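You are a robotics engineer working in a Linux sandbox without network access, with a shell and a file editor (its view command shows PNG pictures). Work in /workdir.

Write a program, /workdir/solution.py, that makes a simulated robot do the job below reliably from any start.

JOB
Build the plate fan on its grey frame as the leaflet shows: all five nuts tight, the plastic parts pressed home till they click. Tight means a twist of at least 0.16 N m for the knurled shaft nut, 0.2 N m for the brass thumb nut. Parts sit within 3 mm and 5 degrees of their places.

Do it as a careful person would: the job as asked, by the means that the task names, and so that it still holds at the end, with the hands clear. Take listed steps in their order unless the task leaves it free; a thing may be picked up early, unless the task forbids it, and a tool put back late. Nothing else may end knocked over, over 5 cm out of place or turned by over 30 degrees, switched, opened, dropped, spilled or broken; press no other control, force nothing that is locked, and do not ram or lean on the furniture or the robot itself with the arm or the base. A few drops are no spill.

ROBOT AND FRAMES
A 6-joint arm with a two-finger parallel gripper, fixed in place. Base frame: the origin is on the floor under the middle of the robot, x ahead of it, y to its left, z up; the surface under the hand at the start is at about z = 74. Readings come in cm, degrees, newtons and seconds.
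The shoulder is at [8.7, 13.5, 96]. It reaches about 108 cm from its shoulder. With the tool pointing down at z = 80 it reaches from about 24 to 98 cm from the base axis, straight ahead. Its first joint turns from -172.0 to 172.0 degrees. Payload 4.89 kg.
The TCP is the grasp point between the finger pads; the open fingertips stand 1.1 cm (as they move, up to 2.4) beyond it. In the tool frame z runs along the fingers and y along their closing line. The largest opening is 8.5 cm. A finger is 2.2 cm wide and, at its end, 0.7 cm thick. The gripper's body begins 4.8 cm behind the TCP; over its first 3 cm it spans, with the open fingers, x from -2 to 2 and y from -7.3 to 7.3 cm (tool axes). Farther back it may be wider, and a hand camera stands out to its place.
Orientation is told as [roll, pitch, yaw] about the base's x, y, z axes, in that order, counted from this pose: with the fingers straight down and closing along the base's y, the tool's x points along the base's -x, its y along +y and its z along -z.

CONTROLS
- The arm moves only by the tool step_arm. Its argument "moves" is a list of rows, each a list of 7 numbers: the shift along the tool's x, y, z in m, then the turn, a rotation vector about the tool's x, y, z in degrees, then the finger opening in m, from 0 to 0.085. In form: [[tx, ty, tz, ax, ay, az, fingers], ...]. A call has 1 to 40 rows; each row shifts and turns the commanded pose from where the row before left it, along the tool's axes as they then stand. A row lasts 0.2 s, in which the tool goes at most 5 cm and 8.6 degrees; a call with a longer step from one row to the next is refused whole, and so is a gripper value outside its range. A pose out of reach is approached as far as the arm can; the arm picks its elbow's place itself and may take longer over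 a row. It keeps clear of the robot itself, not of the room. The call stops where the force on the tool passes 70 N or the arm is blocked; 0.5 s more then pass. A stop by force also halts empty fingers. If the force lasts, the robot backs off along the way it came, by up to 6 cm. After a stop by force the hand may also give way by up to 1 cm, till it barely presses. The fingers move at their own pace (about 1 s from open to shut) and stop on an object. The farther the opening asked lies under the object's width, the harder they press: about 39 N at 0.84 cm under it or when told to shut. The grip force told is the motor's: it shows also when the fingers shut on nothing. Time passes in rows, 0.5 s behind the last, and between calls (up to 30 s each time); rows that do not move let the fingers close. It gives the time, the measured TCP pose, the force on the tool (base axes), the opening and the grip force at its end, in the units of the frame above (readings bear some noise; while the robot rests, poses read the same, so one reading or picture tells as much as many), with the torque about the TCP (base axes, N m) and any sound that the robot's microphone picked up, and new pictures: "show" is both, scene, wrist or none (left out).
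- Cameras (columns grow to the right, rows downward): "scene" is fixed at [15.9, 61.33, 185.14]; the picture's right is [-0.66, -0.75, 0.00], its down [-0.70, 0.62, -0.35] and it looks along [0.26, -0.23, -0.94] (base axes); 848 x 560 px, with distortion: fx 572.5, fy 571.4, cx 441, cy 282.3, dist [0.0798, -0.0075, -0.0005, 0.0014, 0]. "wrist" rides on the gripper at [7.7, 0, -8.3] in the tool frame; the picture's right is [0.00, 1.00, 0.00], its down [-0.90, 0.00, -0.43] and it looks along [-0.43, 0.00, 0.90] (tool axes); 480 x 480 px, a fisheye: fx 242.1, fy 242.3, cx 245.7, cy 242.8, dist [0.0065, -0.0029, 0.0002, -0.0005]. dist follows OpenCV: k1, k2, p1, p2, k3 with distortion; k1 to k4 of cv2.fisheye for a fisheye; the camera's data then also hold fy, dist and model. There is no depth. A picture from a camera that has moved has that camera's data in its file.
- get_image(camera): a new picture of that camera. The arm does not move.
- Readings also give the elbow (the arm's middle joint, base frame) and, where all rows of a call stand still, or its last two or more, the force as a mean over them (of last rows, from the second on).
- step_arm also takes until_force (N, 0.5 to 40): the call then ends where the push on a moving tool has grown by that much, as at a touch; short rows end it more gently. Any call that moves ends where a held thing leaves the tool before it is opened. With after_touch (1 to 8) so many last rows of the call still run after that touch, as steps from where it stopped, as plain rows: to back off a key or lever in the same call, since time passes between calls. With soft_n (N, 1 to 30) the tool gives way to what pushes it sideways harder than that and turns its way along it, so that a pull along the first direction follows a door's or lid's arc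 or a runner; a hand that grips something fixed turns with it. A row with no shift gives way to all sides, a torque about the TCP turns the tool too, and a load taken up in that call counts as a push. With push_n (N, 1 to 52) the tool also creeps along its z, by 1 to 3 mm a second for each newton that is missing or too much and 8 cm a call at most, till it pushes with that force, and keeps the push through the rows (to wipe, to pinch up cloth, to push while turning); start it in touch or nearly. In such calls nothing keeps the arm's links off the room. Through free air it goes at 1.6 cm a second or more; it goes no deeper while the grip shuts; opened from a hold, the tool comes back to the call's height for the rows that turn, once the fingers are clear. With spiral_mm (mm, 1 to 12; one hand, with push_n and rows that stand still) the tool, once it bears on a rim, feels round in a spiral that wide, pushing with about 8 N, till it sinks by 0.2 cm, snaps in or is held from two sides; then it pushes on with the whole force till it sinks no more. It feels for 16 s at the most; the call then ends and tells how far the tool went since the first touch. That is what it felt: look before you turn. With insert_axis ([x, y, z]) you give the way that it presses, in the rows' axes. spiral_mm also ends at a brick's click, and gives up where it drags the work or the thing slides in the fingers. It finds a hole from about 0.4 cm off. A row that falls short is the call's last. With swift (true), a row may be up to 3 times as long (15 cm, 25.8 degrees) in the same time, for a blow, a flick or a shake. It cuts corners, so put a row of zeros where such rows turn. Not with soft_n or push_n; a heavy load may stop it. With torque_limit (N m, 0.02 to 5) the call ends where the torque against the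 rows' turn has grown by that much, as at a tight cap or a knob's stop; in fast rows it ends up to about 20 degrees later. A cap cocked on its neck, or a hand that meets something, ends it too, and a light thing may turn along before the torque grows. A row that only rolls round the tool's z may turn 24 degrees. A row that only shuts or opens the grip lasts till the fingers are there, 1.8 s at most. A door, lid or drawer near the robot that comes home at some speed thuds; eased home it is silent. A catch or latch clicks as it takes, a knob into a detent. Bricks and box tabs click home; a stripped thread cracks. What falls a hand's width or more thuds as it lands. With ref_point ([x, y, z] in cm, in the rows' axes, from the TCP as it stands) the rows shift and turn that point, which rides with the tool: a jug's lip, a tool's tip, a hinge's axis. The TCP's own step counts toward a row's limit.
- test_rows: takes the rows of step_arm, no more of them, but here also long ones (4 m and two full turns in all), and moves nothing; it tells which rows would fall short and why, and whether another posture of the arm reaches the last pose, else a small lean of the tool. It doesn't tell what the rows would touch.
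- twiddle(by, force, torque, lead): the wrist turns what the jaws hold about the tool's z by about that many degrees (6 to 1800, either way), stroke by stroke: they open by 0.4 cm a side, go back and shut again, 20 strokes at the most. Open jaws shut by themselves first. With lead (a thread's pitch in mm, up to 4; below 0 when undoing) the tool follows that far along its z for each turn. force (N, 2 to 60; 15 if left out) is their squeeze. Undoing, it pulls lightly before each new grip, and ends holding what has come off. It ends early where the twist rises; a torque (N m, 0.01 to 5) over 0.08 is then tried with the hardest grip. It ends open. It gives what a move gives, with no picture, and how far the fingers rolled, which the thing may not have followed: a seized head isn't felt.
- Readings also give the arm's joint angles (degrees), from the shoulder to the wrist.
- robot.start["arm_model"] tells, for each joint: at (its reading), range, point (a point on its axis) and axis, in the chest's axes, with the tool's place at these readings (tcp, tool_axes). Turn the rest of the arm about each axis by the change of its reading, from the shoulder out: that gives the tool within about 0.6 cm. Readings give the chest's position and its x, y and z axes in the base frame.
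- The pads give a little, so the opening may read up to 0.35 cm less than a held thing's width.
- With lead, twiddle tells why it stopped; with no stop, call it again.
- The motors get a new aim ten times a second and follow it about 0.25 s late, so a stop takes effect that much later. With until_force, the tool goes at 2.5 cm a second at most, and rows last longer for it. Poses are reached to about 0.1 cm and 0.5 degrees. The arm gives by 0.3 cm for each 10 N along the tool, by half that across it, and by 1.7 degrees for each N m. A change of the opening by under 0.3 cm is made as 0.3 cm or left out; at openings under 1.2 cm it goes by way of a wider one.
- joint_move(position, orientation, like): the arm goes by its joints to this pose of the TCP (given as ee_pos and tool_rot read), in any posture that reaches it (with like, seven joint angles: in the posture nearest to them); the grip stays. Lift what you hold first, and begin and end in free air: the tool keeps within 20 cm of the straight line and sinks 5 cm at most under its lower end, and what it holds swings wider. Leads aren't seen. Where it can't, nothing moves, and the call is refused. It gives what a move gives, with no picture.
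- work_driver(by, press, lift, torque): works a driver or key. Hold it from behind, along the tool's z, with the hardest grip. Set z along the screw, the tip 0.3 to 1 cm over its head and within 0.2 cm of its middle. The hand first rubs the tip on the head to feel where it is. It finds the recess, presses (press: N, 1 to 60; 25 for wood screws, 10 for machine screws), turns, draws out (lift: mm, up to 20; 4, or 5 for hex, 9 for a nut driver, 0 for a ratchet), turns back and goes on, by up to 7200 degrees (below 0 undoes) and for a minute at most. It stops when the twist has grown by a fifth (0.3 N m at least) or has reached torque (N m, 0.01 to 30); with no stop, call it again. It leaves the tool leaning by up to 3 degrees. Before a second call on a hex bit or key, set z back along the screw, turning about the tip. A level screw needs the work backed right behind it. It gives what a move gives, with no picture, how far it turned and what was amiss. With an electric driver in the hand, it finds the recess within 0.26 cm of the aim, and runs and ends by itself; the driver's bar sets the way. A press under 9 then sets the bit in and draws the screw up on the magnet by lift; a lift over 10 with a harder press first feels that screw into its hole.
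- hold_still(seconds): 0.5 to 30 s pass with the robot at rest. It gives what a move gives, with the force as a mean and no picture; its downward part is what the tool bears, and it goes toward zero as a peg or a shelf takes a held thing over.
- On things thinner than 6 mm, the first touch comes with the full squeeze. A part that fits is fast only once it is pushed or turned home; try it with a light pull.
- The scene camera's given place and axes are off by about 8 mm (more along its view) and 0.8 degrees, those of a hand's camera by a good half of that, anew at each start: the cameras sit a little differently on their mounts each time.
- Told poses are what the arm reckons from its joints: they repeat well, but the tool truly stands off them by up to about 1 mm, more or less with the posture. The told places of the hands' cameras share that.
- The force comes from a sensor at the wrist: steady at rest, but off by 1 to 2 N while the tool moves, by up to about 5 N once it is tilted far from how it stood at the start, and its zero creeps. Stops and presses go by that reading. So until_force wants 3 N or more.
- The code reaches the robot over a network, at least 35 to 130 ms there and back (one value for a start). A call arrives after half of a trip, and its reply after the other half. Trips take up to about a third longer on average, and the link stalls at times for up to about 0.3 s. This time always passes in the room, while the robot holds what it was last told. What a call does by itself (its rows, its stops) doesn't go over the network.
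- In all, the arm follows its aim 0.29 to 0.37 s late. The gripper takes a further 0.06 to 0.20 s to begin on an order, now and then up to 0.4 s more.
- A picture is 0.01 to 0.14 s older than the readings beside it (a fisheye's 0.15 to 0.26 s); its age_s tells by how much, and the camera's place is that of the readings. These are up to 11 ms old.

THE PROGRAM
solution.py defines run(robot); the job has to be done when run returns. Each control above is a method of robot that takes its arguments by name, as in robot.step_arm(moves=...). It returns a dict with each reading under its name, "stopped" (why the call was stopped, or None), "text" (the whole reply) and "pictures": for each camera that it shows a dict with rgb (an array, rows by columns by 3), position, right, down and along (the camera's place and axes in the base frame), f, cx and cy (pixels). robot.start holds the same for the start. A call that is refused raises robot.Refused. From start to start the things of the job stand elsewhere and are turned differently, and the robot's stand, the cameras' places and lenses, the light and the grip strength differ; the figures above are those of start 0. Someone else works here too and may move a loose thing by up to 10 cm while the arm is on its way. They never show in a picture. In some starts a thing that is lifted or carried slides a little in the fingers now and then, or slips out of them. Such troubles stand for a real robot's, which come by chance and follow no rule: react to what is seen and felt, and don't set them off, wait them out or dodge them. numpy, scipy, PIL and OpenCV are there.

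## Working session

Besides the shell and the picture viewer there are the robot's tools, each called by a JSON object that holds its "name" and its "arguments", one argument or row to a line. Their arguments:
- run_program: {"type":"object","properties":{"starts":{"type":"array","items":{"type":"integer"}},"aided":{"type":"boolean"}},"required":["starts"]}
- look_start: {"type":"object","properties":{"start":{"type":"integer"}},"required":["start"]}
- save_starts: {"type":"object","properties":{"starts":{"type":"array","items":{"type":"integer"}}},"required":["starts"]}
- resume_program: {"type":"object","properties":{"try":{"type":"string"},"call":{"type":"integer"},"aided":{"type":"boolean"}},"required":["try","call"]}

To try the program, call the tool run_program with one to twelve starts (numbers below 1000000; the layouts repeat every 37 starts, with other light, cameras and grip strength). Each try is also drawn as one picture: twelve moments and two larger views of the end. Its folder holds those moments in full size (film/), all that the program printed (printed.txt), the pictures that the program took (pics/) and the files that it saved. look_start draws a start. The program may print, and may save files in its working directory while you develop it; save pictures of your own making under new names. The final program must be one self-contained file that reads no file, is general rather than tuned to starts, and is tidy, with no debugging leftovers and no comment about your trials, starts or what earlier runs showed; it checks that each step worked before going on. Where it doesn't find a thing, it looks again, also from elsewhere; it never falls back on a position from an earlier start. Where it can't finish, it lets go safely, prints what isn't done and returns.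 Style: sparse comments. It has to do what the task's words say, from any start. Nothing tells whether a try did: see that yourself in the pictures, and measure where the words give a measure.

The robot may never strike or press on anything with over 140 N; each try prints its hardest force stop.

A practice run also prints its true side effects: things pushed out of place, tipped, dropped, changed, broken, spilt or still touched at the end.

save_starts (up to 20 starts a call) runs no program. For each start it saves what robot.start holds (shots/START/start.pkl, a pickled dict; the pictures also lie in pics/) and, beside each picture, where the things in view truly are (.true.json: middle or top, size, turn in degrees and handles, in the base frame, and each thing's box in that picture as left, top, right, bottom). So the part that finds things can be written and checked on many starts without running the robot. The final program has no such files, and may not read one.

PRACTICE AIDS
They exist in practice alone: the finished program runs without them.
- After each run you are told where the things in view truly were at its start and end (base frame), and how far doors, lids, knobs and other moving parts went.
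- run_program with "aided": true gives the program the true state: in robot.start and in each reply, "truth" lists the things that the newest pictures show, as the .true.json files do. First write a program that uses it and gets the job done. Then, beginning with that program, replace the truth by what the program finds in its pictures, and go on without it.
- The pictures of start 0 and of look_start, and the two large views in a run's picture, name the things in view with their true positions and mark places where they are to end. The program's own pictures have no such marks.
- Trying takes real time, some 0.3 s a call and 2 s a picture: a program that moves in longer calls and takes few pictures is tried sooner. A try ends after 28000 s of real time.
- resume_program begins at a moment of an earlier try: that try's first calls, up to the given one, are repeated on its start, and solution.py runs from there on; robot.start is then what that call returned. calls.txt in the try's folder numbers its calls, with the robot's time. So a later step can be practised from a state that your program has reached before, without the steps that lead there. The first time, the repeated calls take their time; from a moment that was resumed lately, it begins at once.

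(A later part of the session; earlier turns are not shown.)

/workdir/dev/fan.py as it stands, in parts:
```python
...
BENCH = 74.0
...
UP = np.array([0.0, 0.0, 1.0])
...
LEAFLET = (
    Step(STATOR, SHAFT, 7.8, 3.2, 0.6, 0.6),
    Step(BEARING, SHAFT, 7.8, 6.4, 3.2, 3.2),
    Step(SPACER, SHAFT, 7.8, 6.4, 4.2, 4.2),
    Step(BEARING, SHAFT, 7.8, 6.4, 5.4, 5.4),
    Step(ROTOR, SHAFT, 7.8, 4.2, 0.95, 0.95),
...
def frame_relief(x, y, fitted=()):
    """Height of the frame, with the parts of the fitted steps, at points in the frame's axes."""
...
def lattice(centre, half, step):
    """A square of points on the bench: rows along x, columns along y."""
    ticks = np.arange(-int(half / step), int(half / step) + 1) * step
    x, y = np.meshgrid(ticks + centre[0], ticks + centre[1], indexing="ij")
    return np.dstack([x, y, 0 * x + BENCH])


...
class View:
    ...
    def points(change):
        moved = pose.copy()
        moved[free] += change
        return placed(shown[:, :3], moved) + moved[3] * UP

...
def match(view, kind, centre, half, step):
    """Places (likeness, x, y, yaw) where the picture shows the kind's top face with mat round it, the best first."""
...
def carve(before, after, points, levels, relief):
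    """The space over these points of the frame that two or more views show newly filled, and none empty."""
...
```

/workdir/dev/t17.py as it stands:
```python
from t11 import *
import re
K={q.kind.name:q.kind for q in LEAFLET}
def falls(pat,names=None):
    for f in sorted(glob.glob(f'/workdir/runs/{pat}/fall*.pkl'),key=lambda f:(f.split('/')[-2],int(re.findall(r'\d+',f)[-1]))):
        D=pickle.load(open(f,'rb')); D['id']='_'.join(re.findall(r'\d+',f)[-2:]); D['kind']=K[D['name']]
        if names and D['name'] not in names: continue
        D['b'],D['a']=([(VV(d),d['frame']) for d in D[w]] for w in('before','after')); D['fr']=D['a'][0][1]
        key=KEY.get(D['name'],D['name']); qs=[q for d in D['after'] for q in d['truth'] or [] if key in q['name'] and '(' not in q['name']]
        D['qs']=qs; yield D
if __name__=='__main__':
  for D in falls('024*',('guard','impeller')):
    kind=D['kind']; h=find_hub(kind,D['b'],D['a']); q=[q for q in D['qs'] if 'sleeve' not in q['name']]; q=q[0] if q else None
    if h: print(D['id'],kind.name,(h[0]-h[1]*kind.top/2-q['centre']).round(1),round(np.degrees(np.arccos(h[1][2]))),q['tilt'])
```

View /workdir/runs/029_start94/film.png

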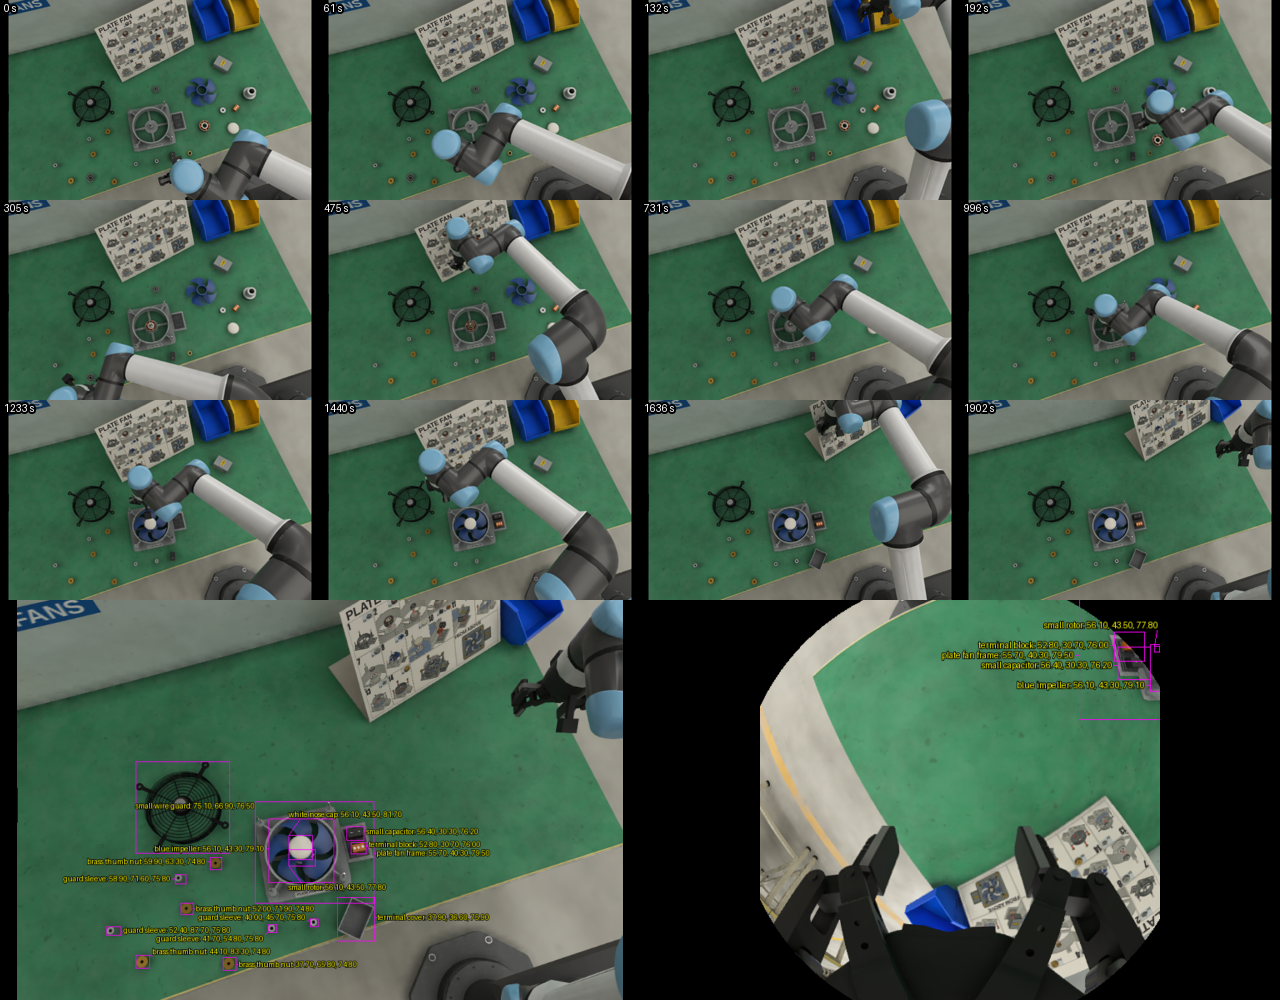

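```bash
cd /workdir; f(){ grep "FALLEN\|FISH\|DROP\|END" $1 | cut -c1-${2:-150}; }; f runs/029_start95/events.txt | tail -9; cd dev; cat > t21.py <<'X'
from t17 import *
import fan
for D in falls('029_start86',('spacer',)):
    if D['id']!='86_531': continue
    fitted=LEAFLET[:D['stage']]; points, levels = lattice((3.0, 0.0), 22, 0.2) - BENCH * UP, np.arange(0.3, 12.5, 0.2)
    relief = frame_relief(points[..., 0], points[..., 1], fitted); space=carve(D['b'],D['a'],points,levels,relief)
    pieces,n=label(space); depth = 0.2 * distance_transform_edt(np.pad(space, ((0, 1), (0, 0), (0, 0))))[:-1]
    for i in range(1,n+1):
        m=pieces==i
        if m.sum()>60: k,a,b=np.argwhere(m).mean(0).astype(int); print(i,round(m.sum()*.008,1),depth[m].max().round(2),points[a,b].round(1),levels[k].round(1))
    print(0.3*min(D['kind'].size),0.4*np.prod(D['kind'].size))
X
python3 t21.py; grep -h "FISH shut.*True" ../runs/029*/events.txt | wc -l; python3 - <<'X'
import glob,re,collections
W=collections.defaultdict(list)
for d in glob.glob('/workdir/runs/028*'):
    L=open(d+'/log.txt').read().split('\n')
    for i,l in enumerate(L):
        m=re.match(r'# \d+ grasp (\w+).*True.*tilt -?0 ',l)
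        if m:
            F=[float(re.search(r'F\[\S+ \S+ (\S+)\]',q)[1]) for q in L[i-8:i] if ' step ' in q]
            W[m[1]].append(round(F[-1]-F[0],1))
for k,v in W.items(): print(k,min(v),sorted(v)[len(v)//2],max(v),end=' | ')
X
grep -v "^#" ../runs/029_start92/log.txt | awk '$1>=296 && $1<=304' | sed -E 's/ \| joints[^|]*//; s/ r\[[^]]*\]//; s/ M\[[^]]*\]//' | cut -c1-130
```

```text
1042 FALLEN sleeve -> (8.32 4.16)sleeve~(1.61 1.07)3.56 tips 1.0 truth ((-6.30 -16.80 1.80 0) (8.50 4.30 2.20 0) (-14.70 -15.40 1.80 0))
1065 FALLEN sleeve -> (8.32 4.17)sleeve~(2.09 1.30)3.34 tips 1.0 truth ((-6.30 -16.80 1.80 0) (8.50 4.30 2.20 0) (-14.70 -15.40 1.80 0))
1089 FALLEN sleeve -> (8.38 4.34)sleeve~(2.06 1.52)2.91 tips 0.7 truth ((-6.30 -16.80 1.80 0) (8.50 4.30 2.20 0) (-14.70 -15.40 1.80 0))
1194 DROP sleeve (-7.01 -8.15 16.86)
1206 FALLEN sleeve -> None truth ((7.90 8.00 7.40 0) (8.50 4.20 2.20 0) (-4.10 -18.50 0.80 90) (-14.70 -15.40 1.80 0))
1246 FALLEN sleeve -> None truth ((7.90 8.00 7.40 0) (12.50 -15.20 0.80 90) (8.50 4.20 2.20 0) (-4.10 -18.50 0.80 90))
1403 DROP sleeve (6.61 -8.03 16.86)
1415 FALLEN sleeve -> None truth ((7.90 8.00 7.40 0) (19.30 -11.30 0.80 90) (8.50 4.20 2.20 0) (-8.10 -8.00 7.40 0))
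1632 END Failed('no sleeve was found') 
1 1678.4 5.2 [-4.2 18.4  0. ] 5.9
3 14.5 0.6 [-15.4  -9.2   0. ] 2.7
4 14.6 1.13 [-15.4 -16.2   0. ] 1.7
5 2.7 0.4 [-14.8  -6.4   0. ] 1.7
6 13.4 1.08 [ -6.  -16.6   0. ] 1.7
7 15.3 0.85 [ -0.2 -18.2   0. ] 2.1
9 5.2 0.8 [3.4 3.8 0. ] 1.3
10 15.7 1.31 [ 10.6 -21.2   0. ] 2.1
12 4.9 0.45 [-16.4   4.2   0. ] 2.9
21 27.4 1.26 [23.8 -8.   0. ] 5.9
33 0.6 0.4 [ 0.8 -1.8  0. ] 3.7
62 27.8 1.36 [-18.   -2.8   0. ] 8.9
80 0.9 0.28 [-14.2  -7.4   0. ] 6.5
96 1.0 0.28 [-12.8  -6.4   0. ] 8.5
113 0.6 0.2 [-16.6  -1.2   0. ] 9.7
133 1.6 0.4 [-13.4  -7.4   0. ] 10.9
141 0.6 0.2 [11.4 20.6  0. ] 10.9
145 1.6 0.28 [-17.8  -4.6   0. ] 11.3
154 1.0 0.28 [-13.8  15.4   0. ] 11.5
0.33899999999999997 1.8079999999999998
56
stator -3.2 -2.1 0.1 | bearing -1.6 -0.7 -0.1 | spacer -1.7 -0.8 0.2 | rotor -3.5 -2.7 -1.8 | shaft -1.7 -1.1 -0.5 | impeller -1.6 -0.9 -0.4 | nose -1.4 -0.9 -0.4 | terminal -1.6 -0.5 0.7 | capacitor -1.4 -0.8 -0.3 | cover -1.5 -0.8 -0.3 | sleeve -1.5 -0.7 0.5 | guard -2.8 -1.7 -0.5 | thumb -2.2 -0.8 0.1 | 296 step 4  p[55.89, 33.91, 21.03] F[-0.4, 0.3, 0.5] g4.0/0.0
297 step 39 {'until_force': 6} p[55.93, 33.87, 7.37] F[-0.1, 0.5, 0.2] g4.0/0.0
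298 step 15 {'until_force': 5} p[55.91, 33.88, 5.84] F[-0.4, 0.4, 0.5] g4.0/0.1
299 step 1  p[55.89, 33.9, 5.84] F[-1.3, 1.0, 0.2] g3.2/33.0
300 get_  {'camera': 'wrist'}
301 step 4  p[55.88, 33.88, 6.51] F[-1.3, 0.9, -0.6] g3.2/32.6
302 step 38 {'until_force': 10} p[55.84, 33.89, 19.45] F[-0.2, 0.6, -1.2] g3.2/33.5
303 step 9  p[41.97, 36.01, 18.8] F[-0.1, 1.1, 0.1] g3.2/32.3
304 step 23 {'until_force': 6} p[42.02, 35.96, 7.49] F[-0.1, 0.2, -0.4] g3.2/33.2
```

```bash
cd /workdir; ls; ls dev dev/src; wc -l dev/src/*.py; cat solution.py | head -20
```

```text
a.png
dev
pics
runs
shots
solution.py
start0
dev:
__pycache__
a.png
arm0.py
b.png
build.sh
cal0.pkl
dims.py
e2.py
e3.py
e4.py
ed.py
ev.py
ev2.sh
exp1.py
fan.py
geo.py
load.py
meas.py
mont.py
mounts.pkl
pv.py
sfm.py
sfm_m.py
spy.py
src
src_v1
src_v2
src_v3
src_v4
src_v5
t1.py
t10.py
t11.py
t12.py
t13.py
t14.py
t14a.py
t14b.py
t15.py
t16.py
t17.py
t18.py
t19.py
t2.py
t20.py
t21.py
t3.py
t4.py
t5.py
t6.py
t7.py
t8.py
t9.py
t_box.py
t_cal.py
t_det.py
t_slide.py
traced.sh
tracer.py
w.sh
x_drop.py
x_fish.py
x_flip.py
x_in.py
x_nut.py

dev/src:
a_head.py
a_models.py
b_arm.py
c_view.py
d_site.py
e_job.py
   58 dev/src/a_head.py
  201 dev/src/a_models.py
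  128 dev/src/b_arm.py
  513 dev/src/c_view.py
  247 dev/src/d_site.py
  376 dev/src/e_job.py
 1523 total
import sys
sys.path.insert(0,'/workdir/dev')
def run(robot):
    import tracer,x_fish
    tracer.run(robot,body=x_fish.body,pics=False)
```

```bash
cd /workdir/dev; cat src/a_head.py src/a_models.py src/b_arm.py
```

```text
"""Builds the plate fan on its frame. Lengths in cm, angles in degrees, heights over the bench."""
from dataclasses import dataclass

import cv2
import numpy as np
from scipy.ndimage import binary_fill_holes, distance_transform_edt, label
from scipy.optimize import least_squares, minimize
from scipy.spatial.transform import Rotation

BENCH = 74.0
SAFE = 13.0           # the frame and the parts all stand lower than this
DOWN = np.diag([-1.0, 1.0, -1.0])
UP = np.array([0.0, 0.0, 1.0])


class Failed(Exception):
    pass


def spin(yaw):
    return Rotation.from_euler("z", yaw, degrees=True).as_matrix()


def attitude(yaw, tilt=0.0):
    """Tool axes; a positive tilt swings the fingers toward the camera's side."""
    return spin(yaw) @ Rotation.from_euler("y", tilt, degrees=True).as_matrix() @ DOWN


def heading(angle):
    return np.array([np.cos(np.radians(angle)), np.sin(np.radians(angle))])


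def bearing_of(v):
    return np.degrees(np.arctan2(v[1], v[0]))


def wrap(angle, period=360.0):
    return (angle + period / 2) % period - period / 2


def at(xy, height):
    return np.array([xy[0], xy[1], BENCH + height])


def apart(a, b):
    return float(np.hypot(a[0] - b[0], a[1] - b[1]))


def placed(points, pose):
    """Points given in a thing's own axes, for the thing standing at pose (x, y, yaw)."""
    return np.asarray(points, float) @ spin(pose[2]).T + at(pose, 0)


def tip_length(gap):
    """How far the fingertips stand beyond the TCP."""
    return np.sqrt(5.75 ** 2 - (gap / 2 - 0.55) ** 2) - 3.33


MAT = (60, 112, 78)
STEEL, WHITE, BLACK, BRASS, BLUE = (140, 140, 140), (220, 215, 205), (14, 14, 14), (165, 125, 42), (45, 72, 130)
SHADE = (20, 36, 26)
PALE, WARM, COOL, DARK = (1.0, -0.3, 0.3), (1.0, 0.0, -0.5), (-0.3, -0.3, 1.0), (0.3, -1.0, 0.0)


@dataclass(frozen=True)
class Kind:
    name: str
    top: float        # height of the face that the camera measures
    face: tuple       # (half size, colour) from the outside in; a half size is a radius or (along, across)
    rims: tuple       # half sizes of the face's outer and inner edge
    tint: tuple       # colour direction in which the face differs from what lies round it
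    width: float      # between the fingers
    tips: float       # height of the fingertips when they hold it
    bulk: float       # radius of all of it
    dome: float = 0.0     # how far it rises over that face
    upright: object = None    # for a part that has tumbled, its kind when it stands

    @property
    def square(self):
        return isinstance(self.rims[0], tuple)

    @property
    def height(self):
        return self.top + self.dome

    @property
    def size(self):
        return (*(2 * half for half in (self.rims[0] if self.square else (self.bulk, self.bulk))), self.height)

    def sides(self):
        """The hand's turns against the part at which it can be held, each with the width there and how far askew it is."""
        if self.square:
            return [(turn + skew, 2 * self.rims[0][turn % 180 == 0], abs(skew)) for turn in (0, 90, 180, 270) for skew in (0, 10, -10)]
        return [(turn, self.width, 0) for turn in range(0, 360, 10)]

    @property
    def period(self):
        """The turn after which it fits again; 0 for a round part."""
        return 180 if self.square else 90 if self is GUARD else 0


STATOR = Kind("stator", 2.38, ((2.5, (190, 180, 170)), (2.3, (130, 72, 38)), (1.52, WHITE), (1.0, SHADE)),
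              (1.52, 1.0), (0.0, 0.5, 0.5), 5.1, 1.0, 2.6)
BEARING = Kind("bearing", 0.98, ((1.6, STEEL), (1.35, (58, 55, 57)), (0.88, STEEL), (0.6, SHADE)),
               (1.58, 0.62), PALE, 3.2, 0.2, 1.6)
SPACER = Kind("spacer", 1.13, ((0.93, BRASS), (0.62, SHADE)), (0.92, 0.62), WARM, 1.85, 0.25, 1.0)
ROTOR = Kind("rotor", 5.68, ((2.55, STEEL), (1.17, BLACK)), (2.1, 1.17), PALE, 4.15, 3.5, 3.1)
NUT = Kind("shaft nut", 1.5, ((1.35, STEEL), (0.39, BLACK)), (1.35, 0.39), PALE, 2.7, 0.3, 1.4)
IMPELLER = Kind("impeller", 3.2, ((6.2, (62, 88, 122)), (2.58, BLUE), (2.12, (20, 36, 40))),
                (2.58, 2.12), COOL, 5.15, 2.5, 7.5)
CAP = Kind("nose cap", 1.3, ((2.6, WHITE),), (2.61,), PALE, 5.2, 0.3, 2.6, dome=0.7)
CAPACITOR = Kind("capacitor", 2.52, (((1.8, 1.0), (52, 49, 50)),), ((1.8, 1.0),), DARK, 2.0, 1.0, 2.1)
BLOCK = Kind("terminal block", 2.19, (((1.5, 0.9), (200, 112, 50)), ((1.2, 0.25), (170, 140, 120))),
             ((1.5, 0.89),), WARM, 1.8, 0.9, 1.8)
COVER = Kind("cover", 3.85, (((2.7, 3.9), STEEL), ((1.5, 0.7), (190, 160, 40))), ((2.7, 3.9),), PALE, 5.4, 1.9, 4.8)
SLEEVE = Kind("sleeve", 3.56, ((0.8, STEEL), (0.32, BLACK)), (0.79, 0.32), PALE, 1.6, 1.5, 0.8)
GUARD = Kind("guard", 5.0, ((5.5, (34, 58, 42)), (2.1, (22, 22, 22)), (1.3, STEEL)), (1.3,), (0.4, 0.3, 0.3), 3.6, 4.05, 12.2)
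THUMB = Kind("thumb nut", 1.5, ((1.2, BRASS), (0.3, BLACK)), (1.2, 0.3), WARM, 2.4, 0.3, 1.2)
SPINDLE = Kind("shaft", 7.8, (), (0.6,), PALE, 1.2, 4.2, 0.6)

# The frame's own axes: the origin under the shaft, x toward the terminal box.
SHAFT, BOX = (0.0, 0.0), (13.0, 0.0)
STUDS = ((8.0, 8.0), (-8.0, -8.0), (8.0, -8.0), (-8.0, 8.0))


@dataclass(frozen=True)
class Step:
    kind: Kind
    place: tuple
    clear: float          # heights of the part's foot: just over what it goes onto,
    snug: float           # where the close fit begins,
    rest: float           # where it comes to rest,
    home: float           # and when it is pressed or screwed home
    pressed: bool = False
    pitch: float = 0.0    # mm
    twist: float = 0.0    # N m


LEAFLET = (
    Step(STATOR, SHAFT, 7.8, 3.2, 0.6, 0.6),
    Step(BEARING, SHAFT, 7.8, 6.4, 3.2, 3.2),
    Step(SPACER, SHAFT, 7.8, 6.4, 4.2, 4.2),
    Step(BEARING, SHAFT, 7.8, 6.4, 5.4, 5.4),
    Step(ROTOR, SHAFT, 7.8, 4.2, 0.95, 0.95),
    Step(NUT, SHAFT, 7.8, 7.8, 7.2, 6.45, pitch=1.25, twist=0.21),
    Step(IMPELLER, SHAFT, 8.0, 6.7, 3.65, 3.45, pressed=True),
    Step(CAP, SHAFT, 8.0, 8.0, 6.87, 6.7, pressed=True),
    Step(BLOCK, (13.0, -1.8), 1.5, 1.5, 1.0, 0.85, pressed=True),
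    Step(CAPACITOR, (13.0, 1.8), 3.2, 1.5, 1.0, 0.85, pressed=True),
    Step(COVER, BOX, 3.6, 3.6, 0.55, 0.42, pressed=True),
    *(Step(SLEEVE, stud, 11.0, 11.0, 5.6, 5.6) for stud in STUDS),
    Step(GUARD, SHAFT, 7.8, 7.8, 6.0, 6.0),
    *(Step(THUMB, stud, 11.0, 11.0, 10.2, 9.55, pitch=1.0, twist=0.26) for stud in STUDS))


def rim(half, height, side, tint, centre=(0.0, 0.0), hole=False):
    """Edge points of a round or square face: x, y, z, outward normal, height of the side below, tint."""
    if isinstance(half, tuple):
        runs = []
        for k, (nx, ny) in enumerate(((1, 0), (0, 1), (-1, 0), (0, -1))):
            out, run = half[k % 2], half[1 - k % 2]
            t = np.linspace(0.25 - run, run - 0.25, int(4 * run) + 5)
            runs.append(np.c_[nx * out - ny * t, ny * out + nx * t, 0 * t + nx, 0 * t + ny])
        xy, normal = np.hsplit(np.vstack(runs), 2)
    else:
        normal = heading(np.linspace(0, 360, int(12 * half) + 20, endpoint=False)).T
        xy = half * normal
    ones = np.ones((len(xy), 1))
    return np.hstack([xy + centre, height * ones, -normal if hole else normal, 0 * ones, side * ones, ones * tint])


def part_rims(kind):
    edges = [rim(half, kind.top, kind.top, kind.tint, hole=i > 0) for i, half in enumerate(kind.rims)]
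    if kind is ROTOR:
        return edges[1]
    if kind is GUARD:
        lugs = np.vstack([rim(0.86, 3.55, 0.0, DARK, stud) for stud in STUDS])
        edges.append(lugs[np.hypot(lugs[:, 0], lugs[:, 1]) > 10.8])
    return np.vstack(edges)


def frame_rims():
    plate, tab = rim((10.0, 10.0), 0.4, 0.4, PALE), rim((3.1, 4.46), 0.35, 0.35, PALE, (13.1, 0.0))
    hub = rim(3.13, 0.55, 0.55, PALE)
    spokes = np.vstack([rim(half, 0.55, 0.55, PALE) for half in ((7.2, 0.52), (0.52, 7.2))])
    return np.vstack([
        rim(8.35, 5.5, 5.0, PALE), rim(7.75, 5.5, 5.5, PALE, hole=True),
        plate[(np.abs(plate[:, :2]).min(1) < 9) & ((plate[:, 0] < 9.9) | (np.abs(plate[:, 1]) > 5))],
        tab[tab[:, 0] > 10.3], hub[np.abs(hub[:, :2]).min(1) > 0.8],
        spokes[(np.abs(spokes[:, :2]).max(1) > 3.4) & (np.abs(spokes[:, :2]).max(1) < 7.1)],
        rim((2.4, 3.6), 0.7, 0.3, (-0.4, -0.3, -0.3), BOX),
        *(rim(0.89, 5.5, 5.0, PALE, stud) for stud in STUDS)])


def frame_relief(x, y, fitted=()):
    """Height of the frame, with the parts of the fitted steps, at points in the frame's axes."""
    r = np.hypot(x, y)
    corner = np.hypot(np.abs(x) - 8, np.abs(y) - 8)
    rib = (np.abs(np.abs(x) - np.abs(y)) < 0.45) & (r > 8) & (r < 11)
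    solids = [((np.maximum(np.abs(x), np.abs(y)) < 10) & (r > 7.75), 0.4),
              ((np.abs(x - 13.1) < 3.1) & (np.abs(y) < 4.45), 0.35),
              ((np.abs(x - 13) < 2.4) & (np.abs(y) < 3.6), 0.7),
              ((r < 3.13) | ((np.minimum(np.abs(x), np.abs(y)) < 0.5) & (r < 8)), 0.55),
              ((np.abs(r - 8.05) < 0.3) | (corner < 0.9) | rib, 5.5),
              (r < 1.0, 3.2), (r < 0.6, 7.8), (corner < 0.35, 11.0)]
    for step in fitted:
        solids += part_solids(step.kind, x - step.place[0], y - step.place[1], step.home)
    return np.max([mask * height for mask, height in solids], axis=0)


def beyond_frame(points):
    """How far points in the frame's axes lie outside its plate."""
    x, y = points[..., 0], np.abs(points[..., 1])
    return np.minimum(np.maximum(np.abs(x), y) - 10, np.maximum(np.abs(x - 13.1) - 3.1, y - 4.5))


def part_solids(kind, x, y, foot=0.0):
    r = np.hypot(x, y)
    if kind.square:
        return [((np.abs(x) < kind.rims[0][0]) & (np.abs(y) < kind.rims[0][1]), foot + kind.top)]
    if kind is GUARD:
        lugs = (np.abs(np.abs(x) - np.abs(y)) < 1.6) & (r < 12.5)
        return [(lugs | (r < 8.7), foot + 3.7), (r < 1.7, foot + 5.0)]
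    if kind in (ROTOR, IMPELLER):
        skirt = 0.55 if kind is IMPELLER and foot else 2.55    # things sink this deep between the fitted blades
        return [(r < kind.bulk, foot + skirt), (r < kind.width / 2, foot + kind.top)]
    return [(r < kind.bulk, foot + kind.height)]


def hand_boxes(gap):
    """The hand as boxes (low corner, high corner) in the tool's axes; the finger parts come first."""
    tip, inner = tip_length(gap), gap / 2
    fingers = [((-1.1, inner, tip - 1.8), (1.1, inner + 0.85, tip)),
               ((-1.4, inner, tip - 3.8), (1.4, inner + 1.5, tip - 1.8)),
               ((-2.0, inner - 0.2, tip - 5.8), (2.0, inner + 1.4, tip - 3.8)),
               ((-1.4, inner, tip - 5.8), (1.4, inner + 3.1, tip - 3.8)),
               ((-2.0, min(inner - 0.6, 1.0), -9.0), (2.0, max(inner + 3.1, 6.5), tip - 5.8))]
    mirrored = [((a[0], -b[1], a[2]), (b[0], -a[1], b[2])) for a, b in fingers]
    return np.array(fingers + mirrored + [((-2.0, -4.0, -8.0), (2.0, 4.0, -4.8)), ((-3.8, -4.3, -15.0), (3.8, 4.3, -7.8)),
                                          ((3.0, -2.6, -13.0), (10.2, 2.6, -7.0)), ((-6.5, -6.5, -32.0), (6.5, 6.5, -15.0))])


def hand_points(gap):
    grid = np.indices((4, 4, 4)).reshape(3, -1).T / 3
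    return np.array([low + grid * (high - low) for low, high in hand_boxes(gap)])


def local(points, pose):
    """Points of the room in the axes of a thing that stands at pose."""
    return (points - at(pose, 0)) @ spin(pose[2])


def lattice(centre, half, step):
    """A square of points on the bench: rows along x, columns along y."""
    ticks = np.arange(-int(half / step), int(half / step) + 1) * step
    x, y = np.meshgrid(ticks + centre[0], ticks + centre[1], indexing="ij")
    return np.dstack([x, y, 0 * x + BENCH])


class Arm:
    """The arm's readings, and its aim: the commanded pose, from which rows are counted."""
    UPPER_AND_FORE, WRIST, HAND, SIDE = 81.7, 10.0, 24.2, 13.3

    def __init__(self, robot):
        self.robot = robot
        self.axis = np.add(robot.start["chest position"], robot.start["arm_model"]["point"][0])
        self.grip = min(robot.start["finger_gap"], 8.5)
        self.aim, self.aim_rot = np.zeros(3), np.eye(3)
        self.clicked = False
        self.take(robot.start)

    def take(self, reply):
        self.reply = reply
        self.clicked |= any(sound in str(reply.get("heard")) for sound in ("snap", "click"))
        self.pos = np.array(reply["ee_pos"], float)
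        self.rot = Rotation.from_euler("xyz", reply["tool_rot"], degrees=True).as_matrix() @ DOWN
        self.gap = reply["finger_gap"]
        joints = reply["joint angles"]
        rough = joints[0] - joints[-1]
        self.yaw = rough + wrap(reply["tool_rot"][2] - rough)
        self.tilt = reply["tool_rot"][1]
        if np.linalg.norm(self.pos - self.aim) > 0.2:
            self.aim = self.pos
        if np.degrees(Rotation.from_matrix(self.rot.T @ self.aim_rot).magnitude()) > 0.45:
            self.aim_rot = self.rot
        return reply

    @property
    def height(self):
        return self.pos[2] - BENCH

    def outward(self, xy):
        """The first joint's angle with the tool over xy."""
        v = np.moveaxis(np.asarray(xy)[..., :2] - self.axis[:2], -1, 0)
        return bearing_of(v) - np.degrees(np.arcsin(np.minimum(1.0, self.SIDE / np.hypot(*v))))

    def wrist(self, pos, yaw, tilt):
        """Where the forearm ends at this pose: how far out from the shoulder and how far above it."""
        fingers = attitude(yaw, tilt)[:, 2]
        flange = pos - self.HAND * fingers
        cos, sin = heading(self.outward(flange))
        x, y, z = np.moveaxis(flange - self.axis, -1, 0)
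        lean = np.arctan2(fingers[0] * cos + fingers[1] * sin, -fingers[2])
        return x * cos + y * sin - self.WRIST * np.cos(lean), z - self.WRIST * np.sin(lean)

    def slack(self, pos, yaw=0.0, tilt=0.0):
        """How much farther the arm could stretch at this pose."""
        return self.UPPER_AND_FORE - np.hypot(*self.wrist(pos, yaw, tilt))

    def drawn_in(self, pos, yaw, tilt, spare):
        """The place, drawn toward the first joint until the arm reaches it."""
        away = np.r_[heading(bearing_of(pos - self.axis)), 0.0]
        for _ in range(6):
            pos = pos - away * max(spare - self.slack(pos, yaw, tilt), 0.0)
        return pos

    def roll(self, xy, yaw):
        """The last joint's angle at this place and yaw."""
        return wrap(self.outward(xy) - yaw)

    def rows(self, poses):
        rows = []
        for (last, last_rot), (pos, rot) in zip([(self.aim, self.aim_rot), *poses], poses):
            turn = Rotation.from_matrix(last_rot.T @ rot).as_rotvec(degrees=True)
            rows.append([float(v) for v in (*(last_rot.T @ (pos - last) / 100), *turn, self.grip / 100)])
        return rows

    def run(self, poses, **options):
        """Through these poses; False if something stopped it."""
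        for i in range(0, len(poses), 40):
            reply = self.robot.step_arm(moves=self.rows(poses[i:i + 40]), **options)
            self.aim, self.aim_rot = poses[i:i + 40][-1]
            if self.take(reply)["stopped"]:
                return False
        return True

    def reaches(self, pos, yaw, tilt):
        """Whether the hand can come down to this pose from above."""
        way = self.line(pos + SAFE * UP, yaw, tilt)
        way = way[::-(len(way) // 38 + 1)][::-1] + [(pos, attitude(yaw, tilt))]
        return "would fall short" not in self.robot.test_rows(moves=self.rows(way))

    def line(self, pos, yaw, tilt):
        """Poses along a line that is straight where the arm reaches, with the last joint turning evenly."""
        yaw = self.outward(pos) - self.roll(pos, yaw)
        spare = min(self.slack(pos, yaw, tilt), self.slack(self.aim, self.yaw, self.tilt), 1.0)
        count = 1
        while True:
            t = np.linspace(0, 1, count + 1)
            places = self.aim + t[:, None] * (pos - self.aim)
            swing = self.outward(places)
            yaws = swing + (1 - t) * (self.yaw - swing[0]) + t * (yaw - swing[-1])
            tilts = self.tilt + t * (tilt - self.tilt)
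            for i in range(1, count):
                places[i] = self.drawn_in(places[i], yaws[i], tilts[i], spare)
            if np.linalg.norm(np.diff(places, axis=0), axis=1).max() < 3.5 and np.hypot(np.diff(yaws), np.diff(tilts)).max() < 7:
                return [(places[i], attitude(yaws[i], tilts[i])) for i in range(1, count + 1)]
            count += 1 + count // 8

    def move(self, pos, yaw, tilt=0.0, exact=False):
        """Through free air. It lands from a little above, which takes the arm out of its dead band."""
        rot, goal = attitude(yaw, tilt), pos
        for _ in range(5):
            if not self.run(self.line(goal + 0.6 * UP, yaw, tilt) + [(goal + 0.3 * UP, rot), (goal, rot), (goal, rot)]):
                return False
            miss = (pos - self.pos) * (1, 1, 0.4)
            if np.linalg.norm(miss) < (0.035 if exact else 0.3) and self.aim_rot is rot:
                break
            goal = goal + 0.6 * (pos - self.pos) if self.aim is goal else pos
        return np.linalg.norm(miss) < 0.3

    def shift(self, by, step, **options):
        goal, count = self.aim + by, int(np.linalg.norm(by) / step) + 1
        way = [(place, self.aim_rot) for place in np.linspace(self.aim, goal, count + 1)[1:]]
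        return self.run(way, **options) and np.linalg.norm(self.pos - goal) < 0.4

    def rise(self, by, step, **options):
        return self.shift(by * UP, step, **options)

    def stay(self, rows=1, **options):
        return self.run([(self.aim, self.aim_rot)] * rows, **options)

    def fingers(self, gap):
        self.grip = float(np.clip(gap, 0.0, 8.5))
        self.stay()
```

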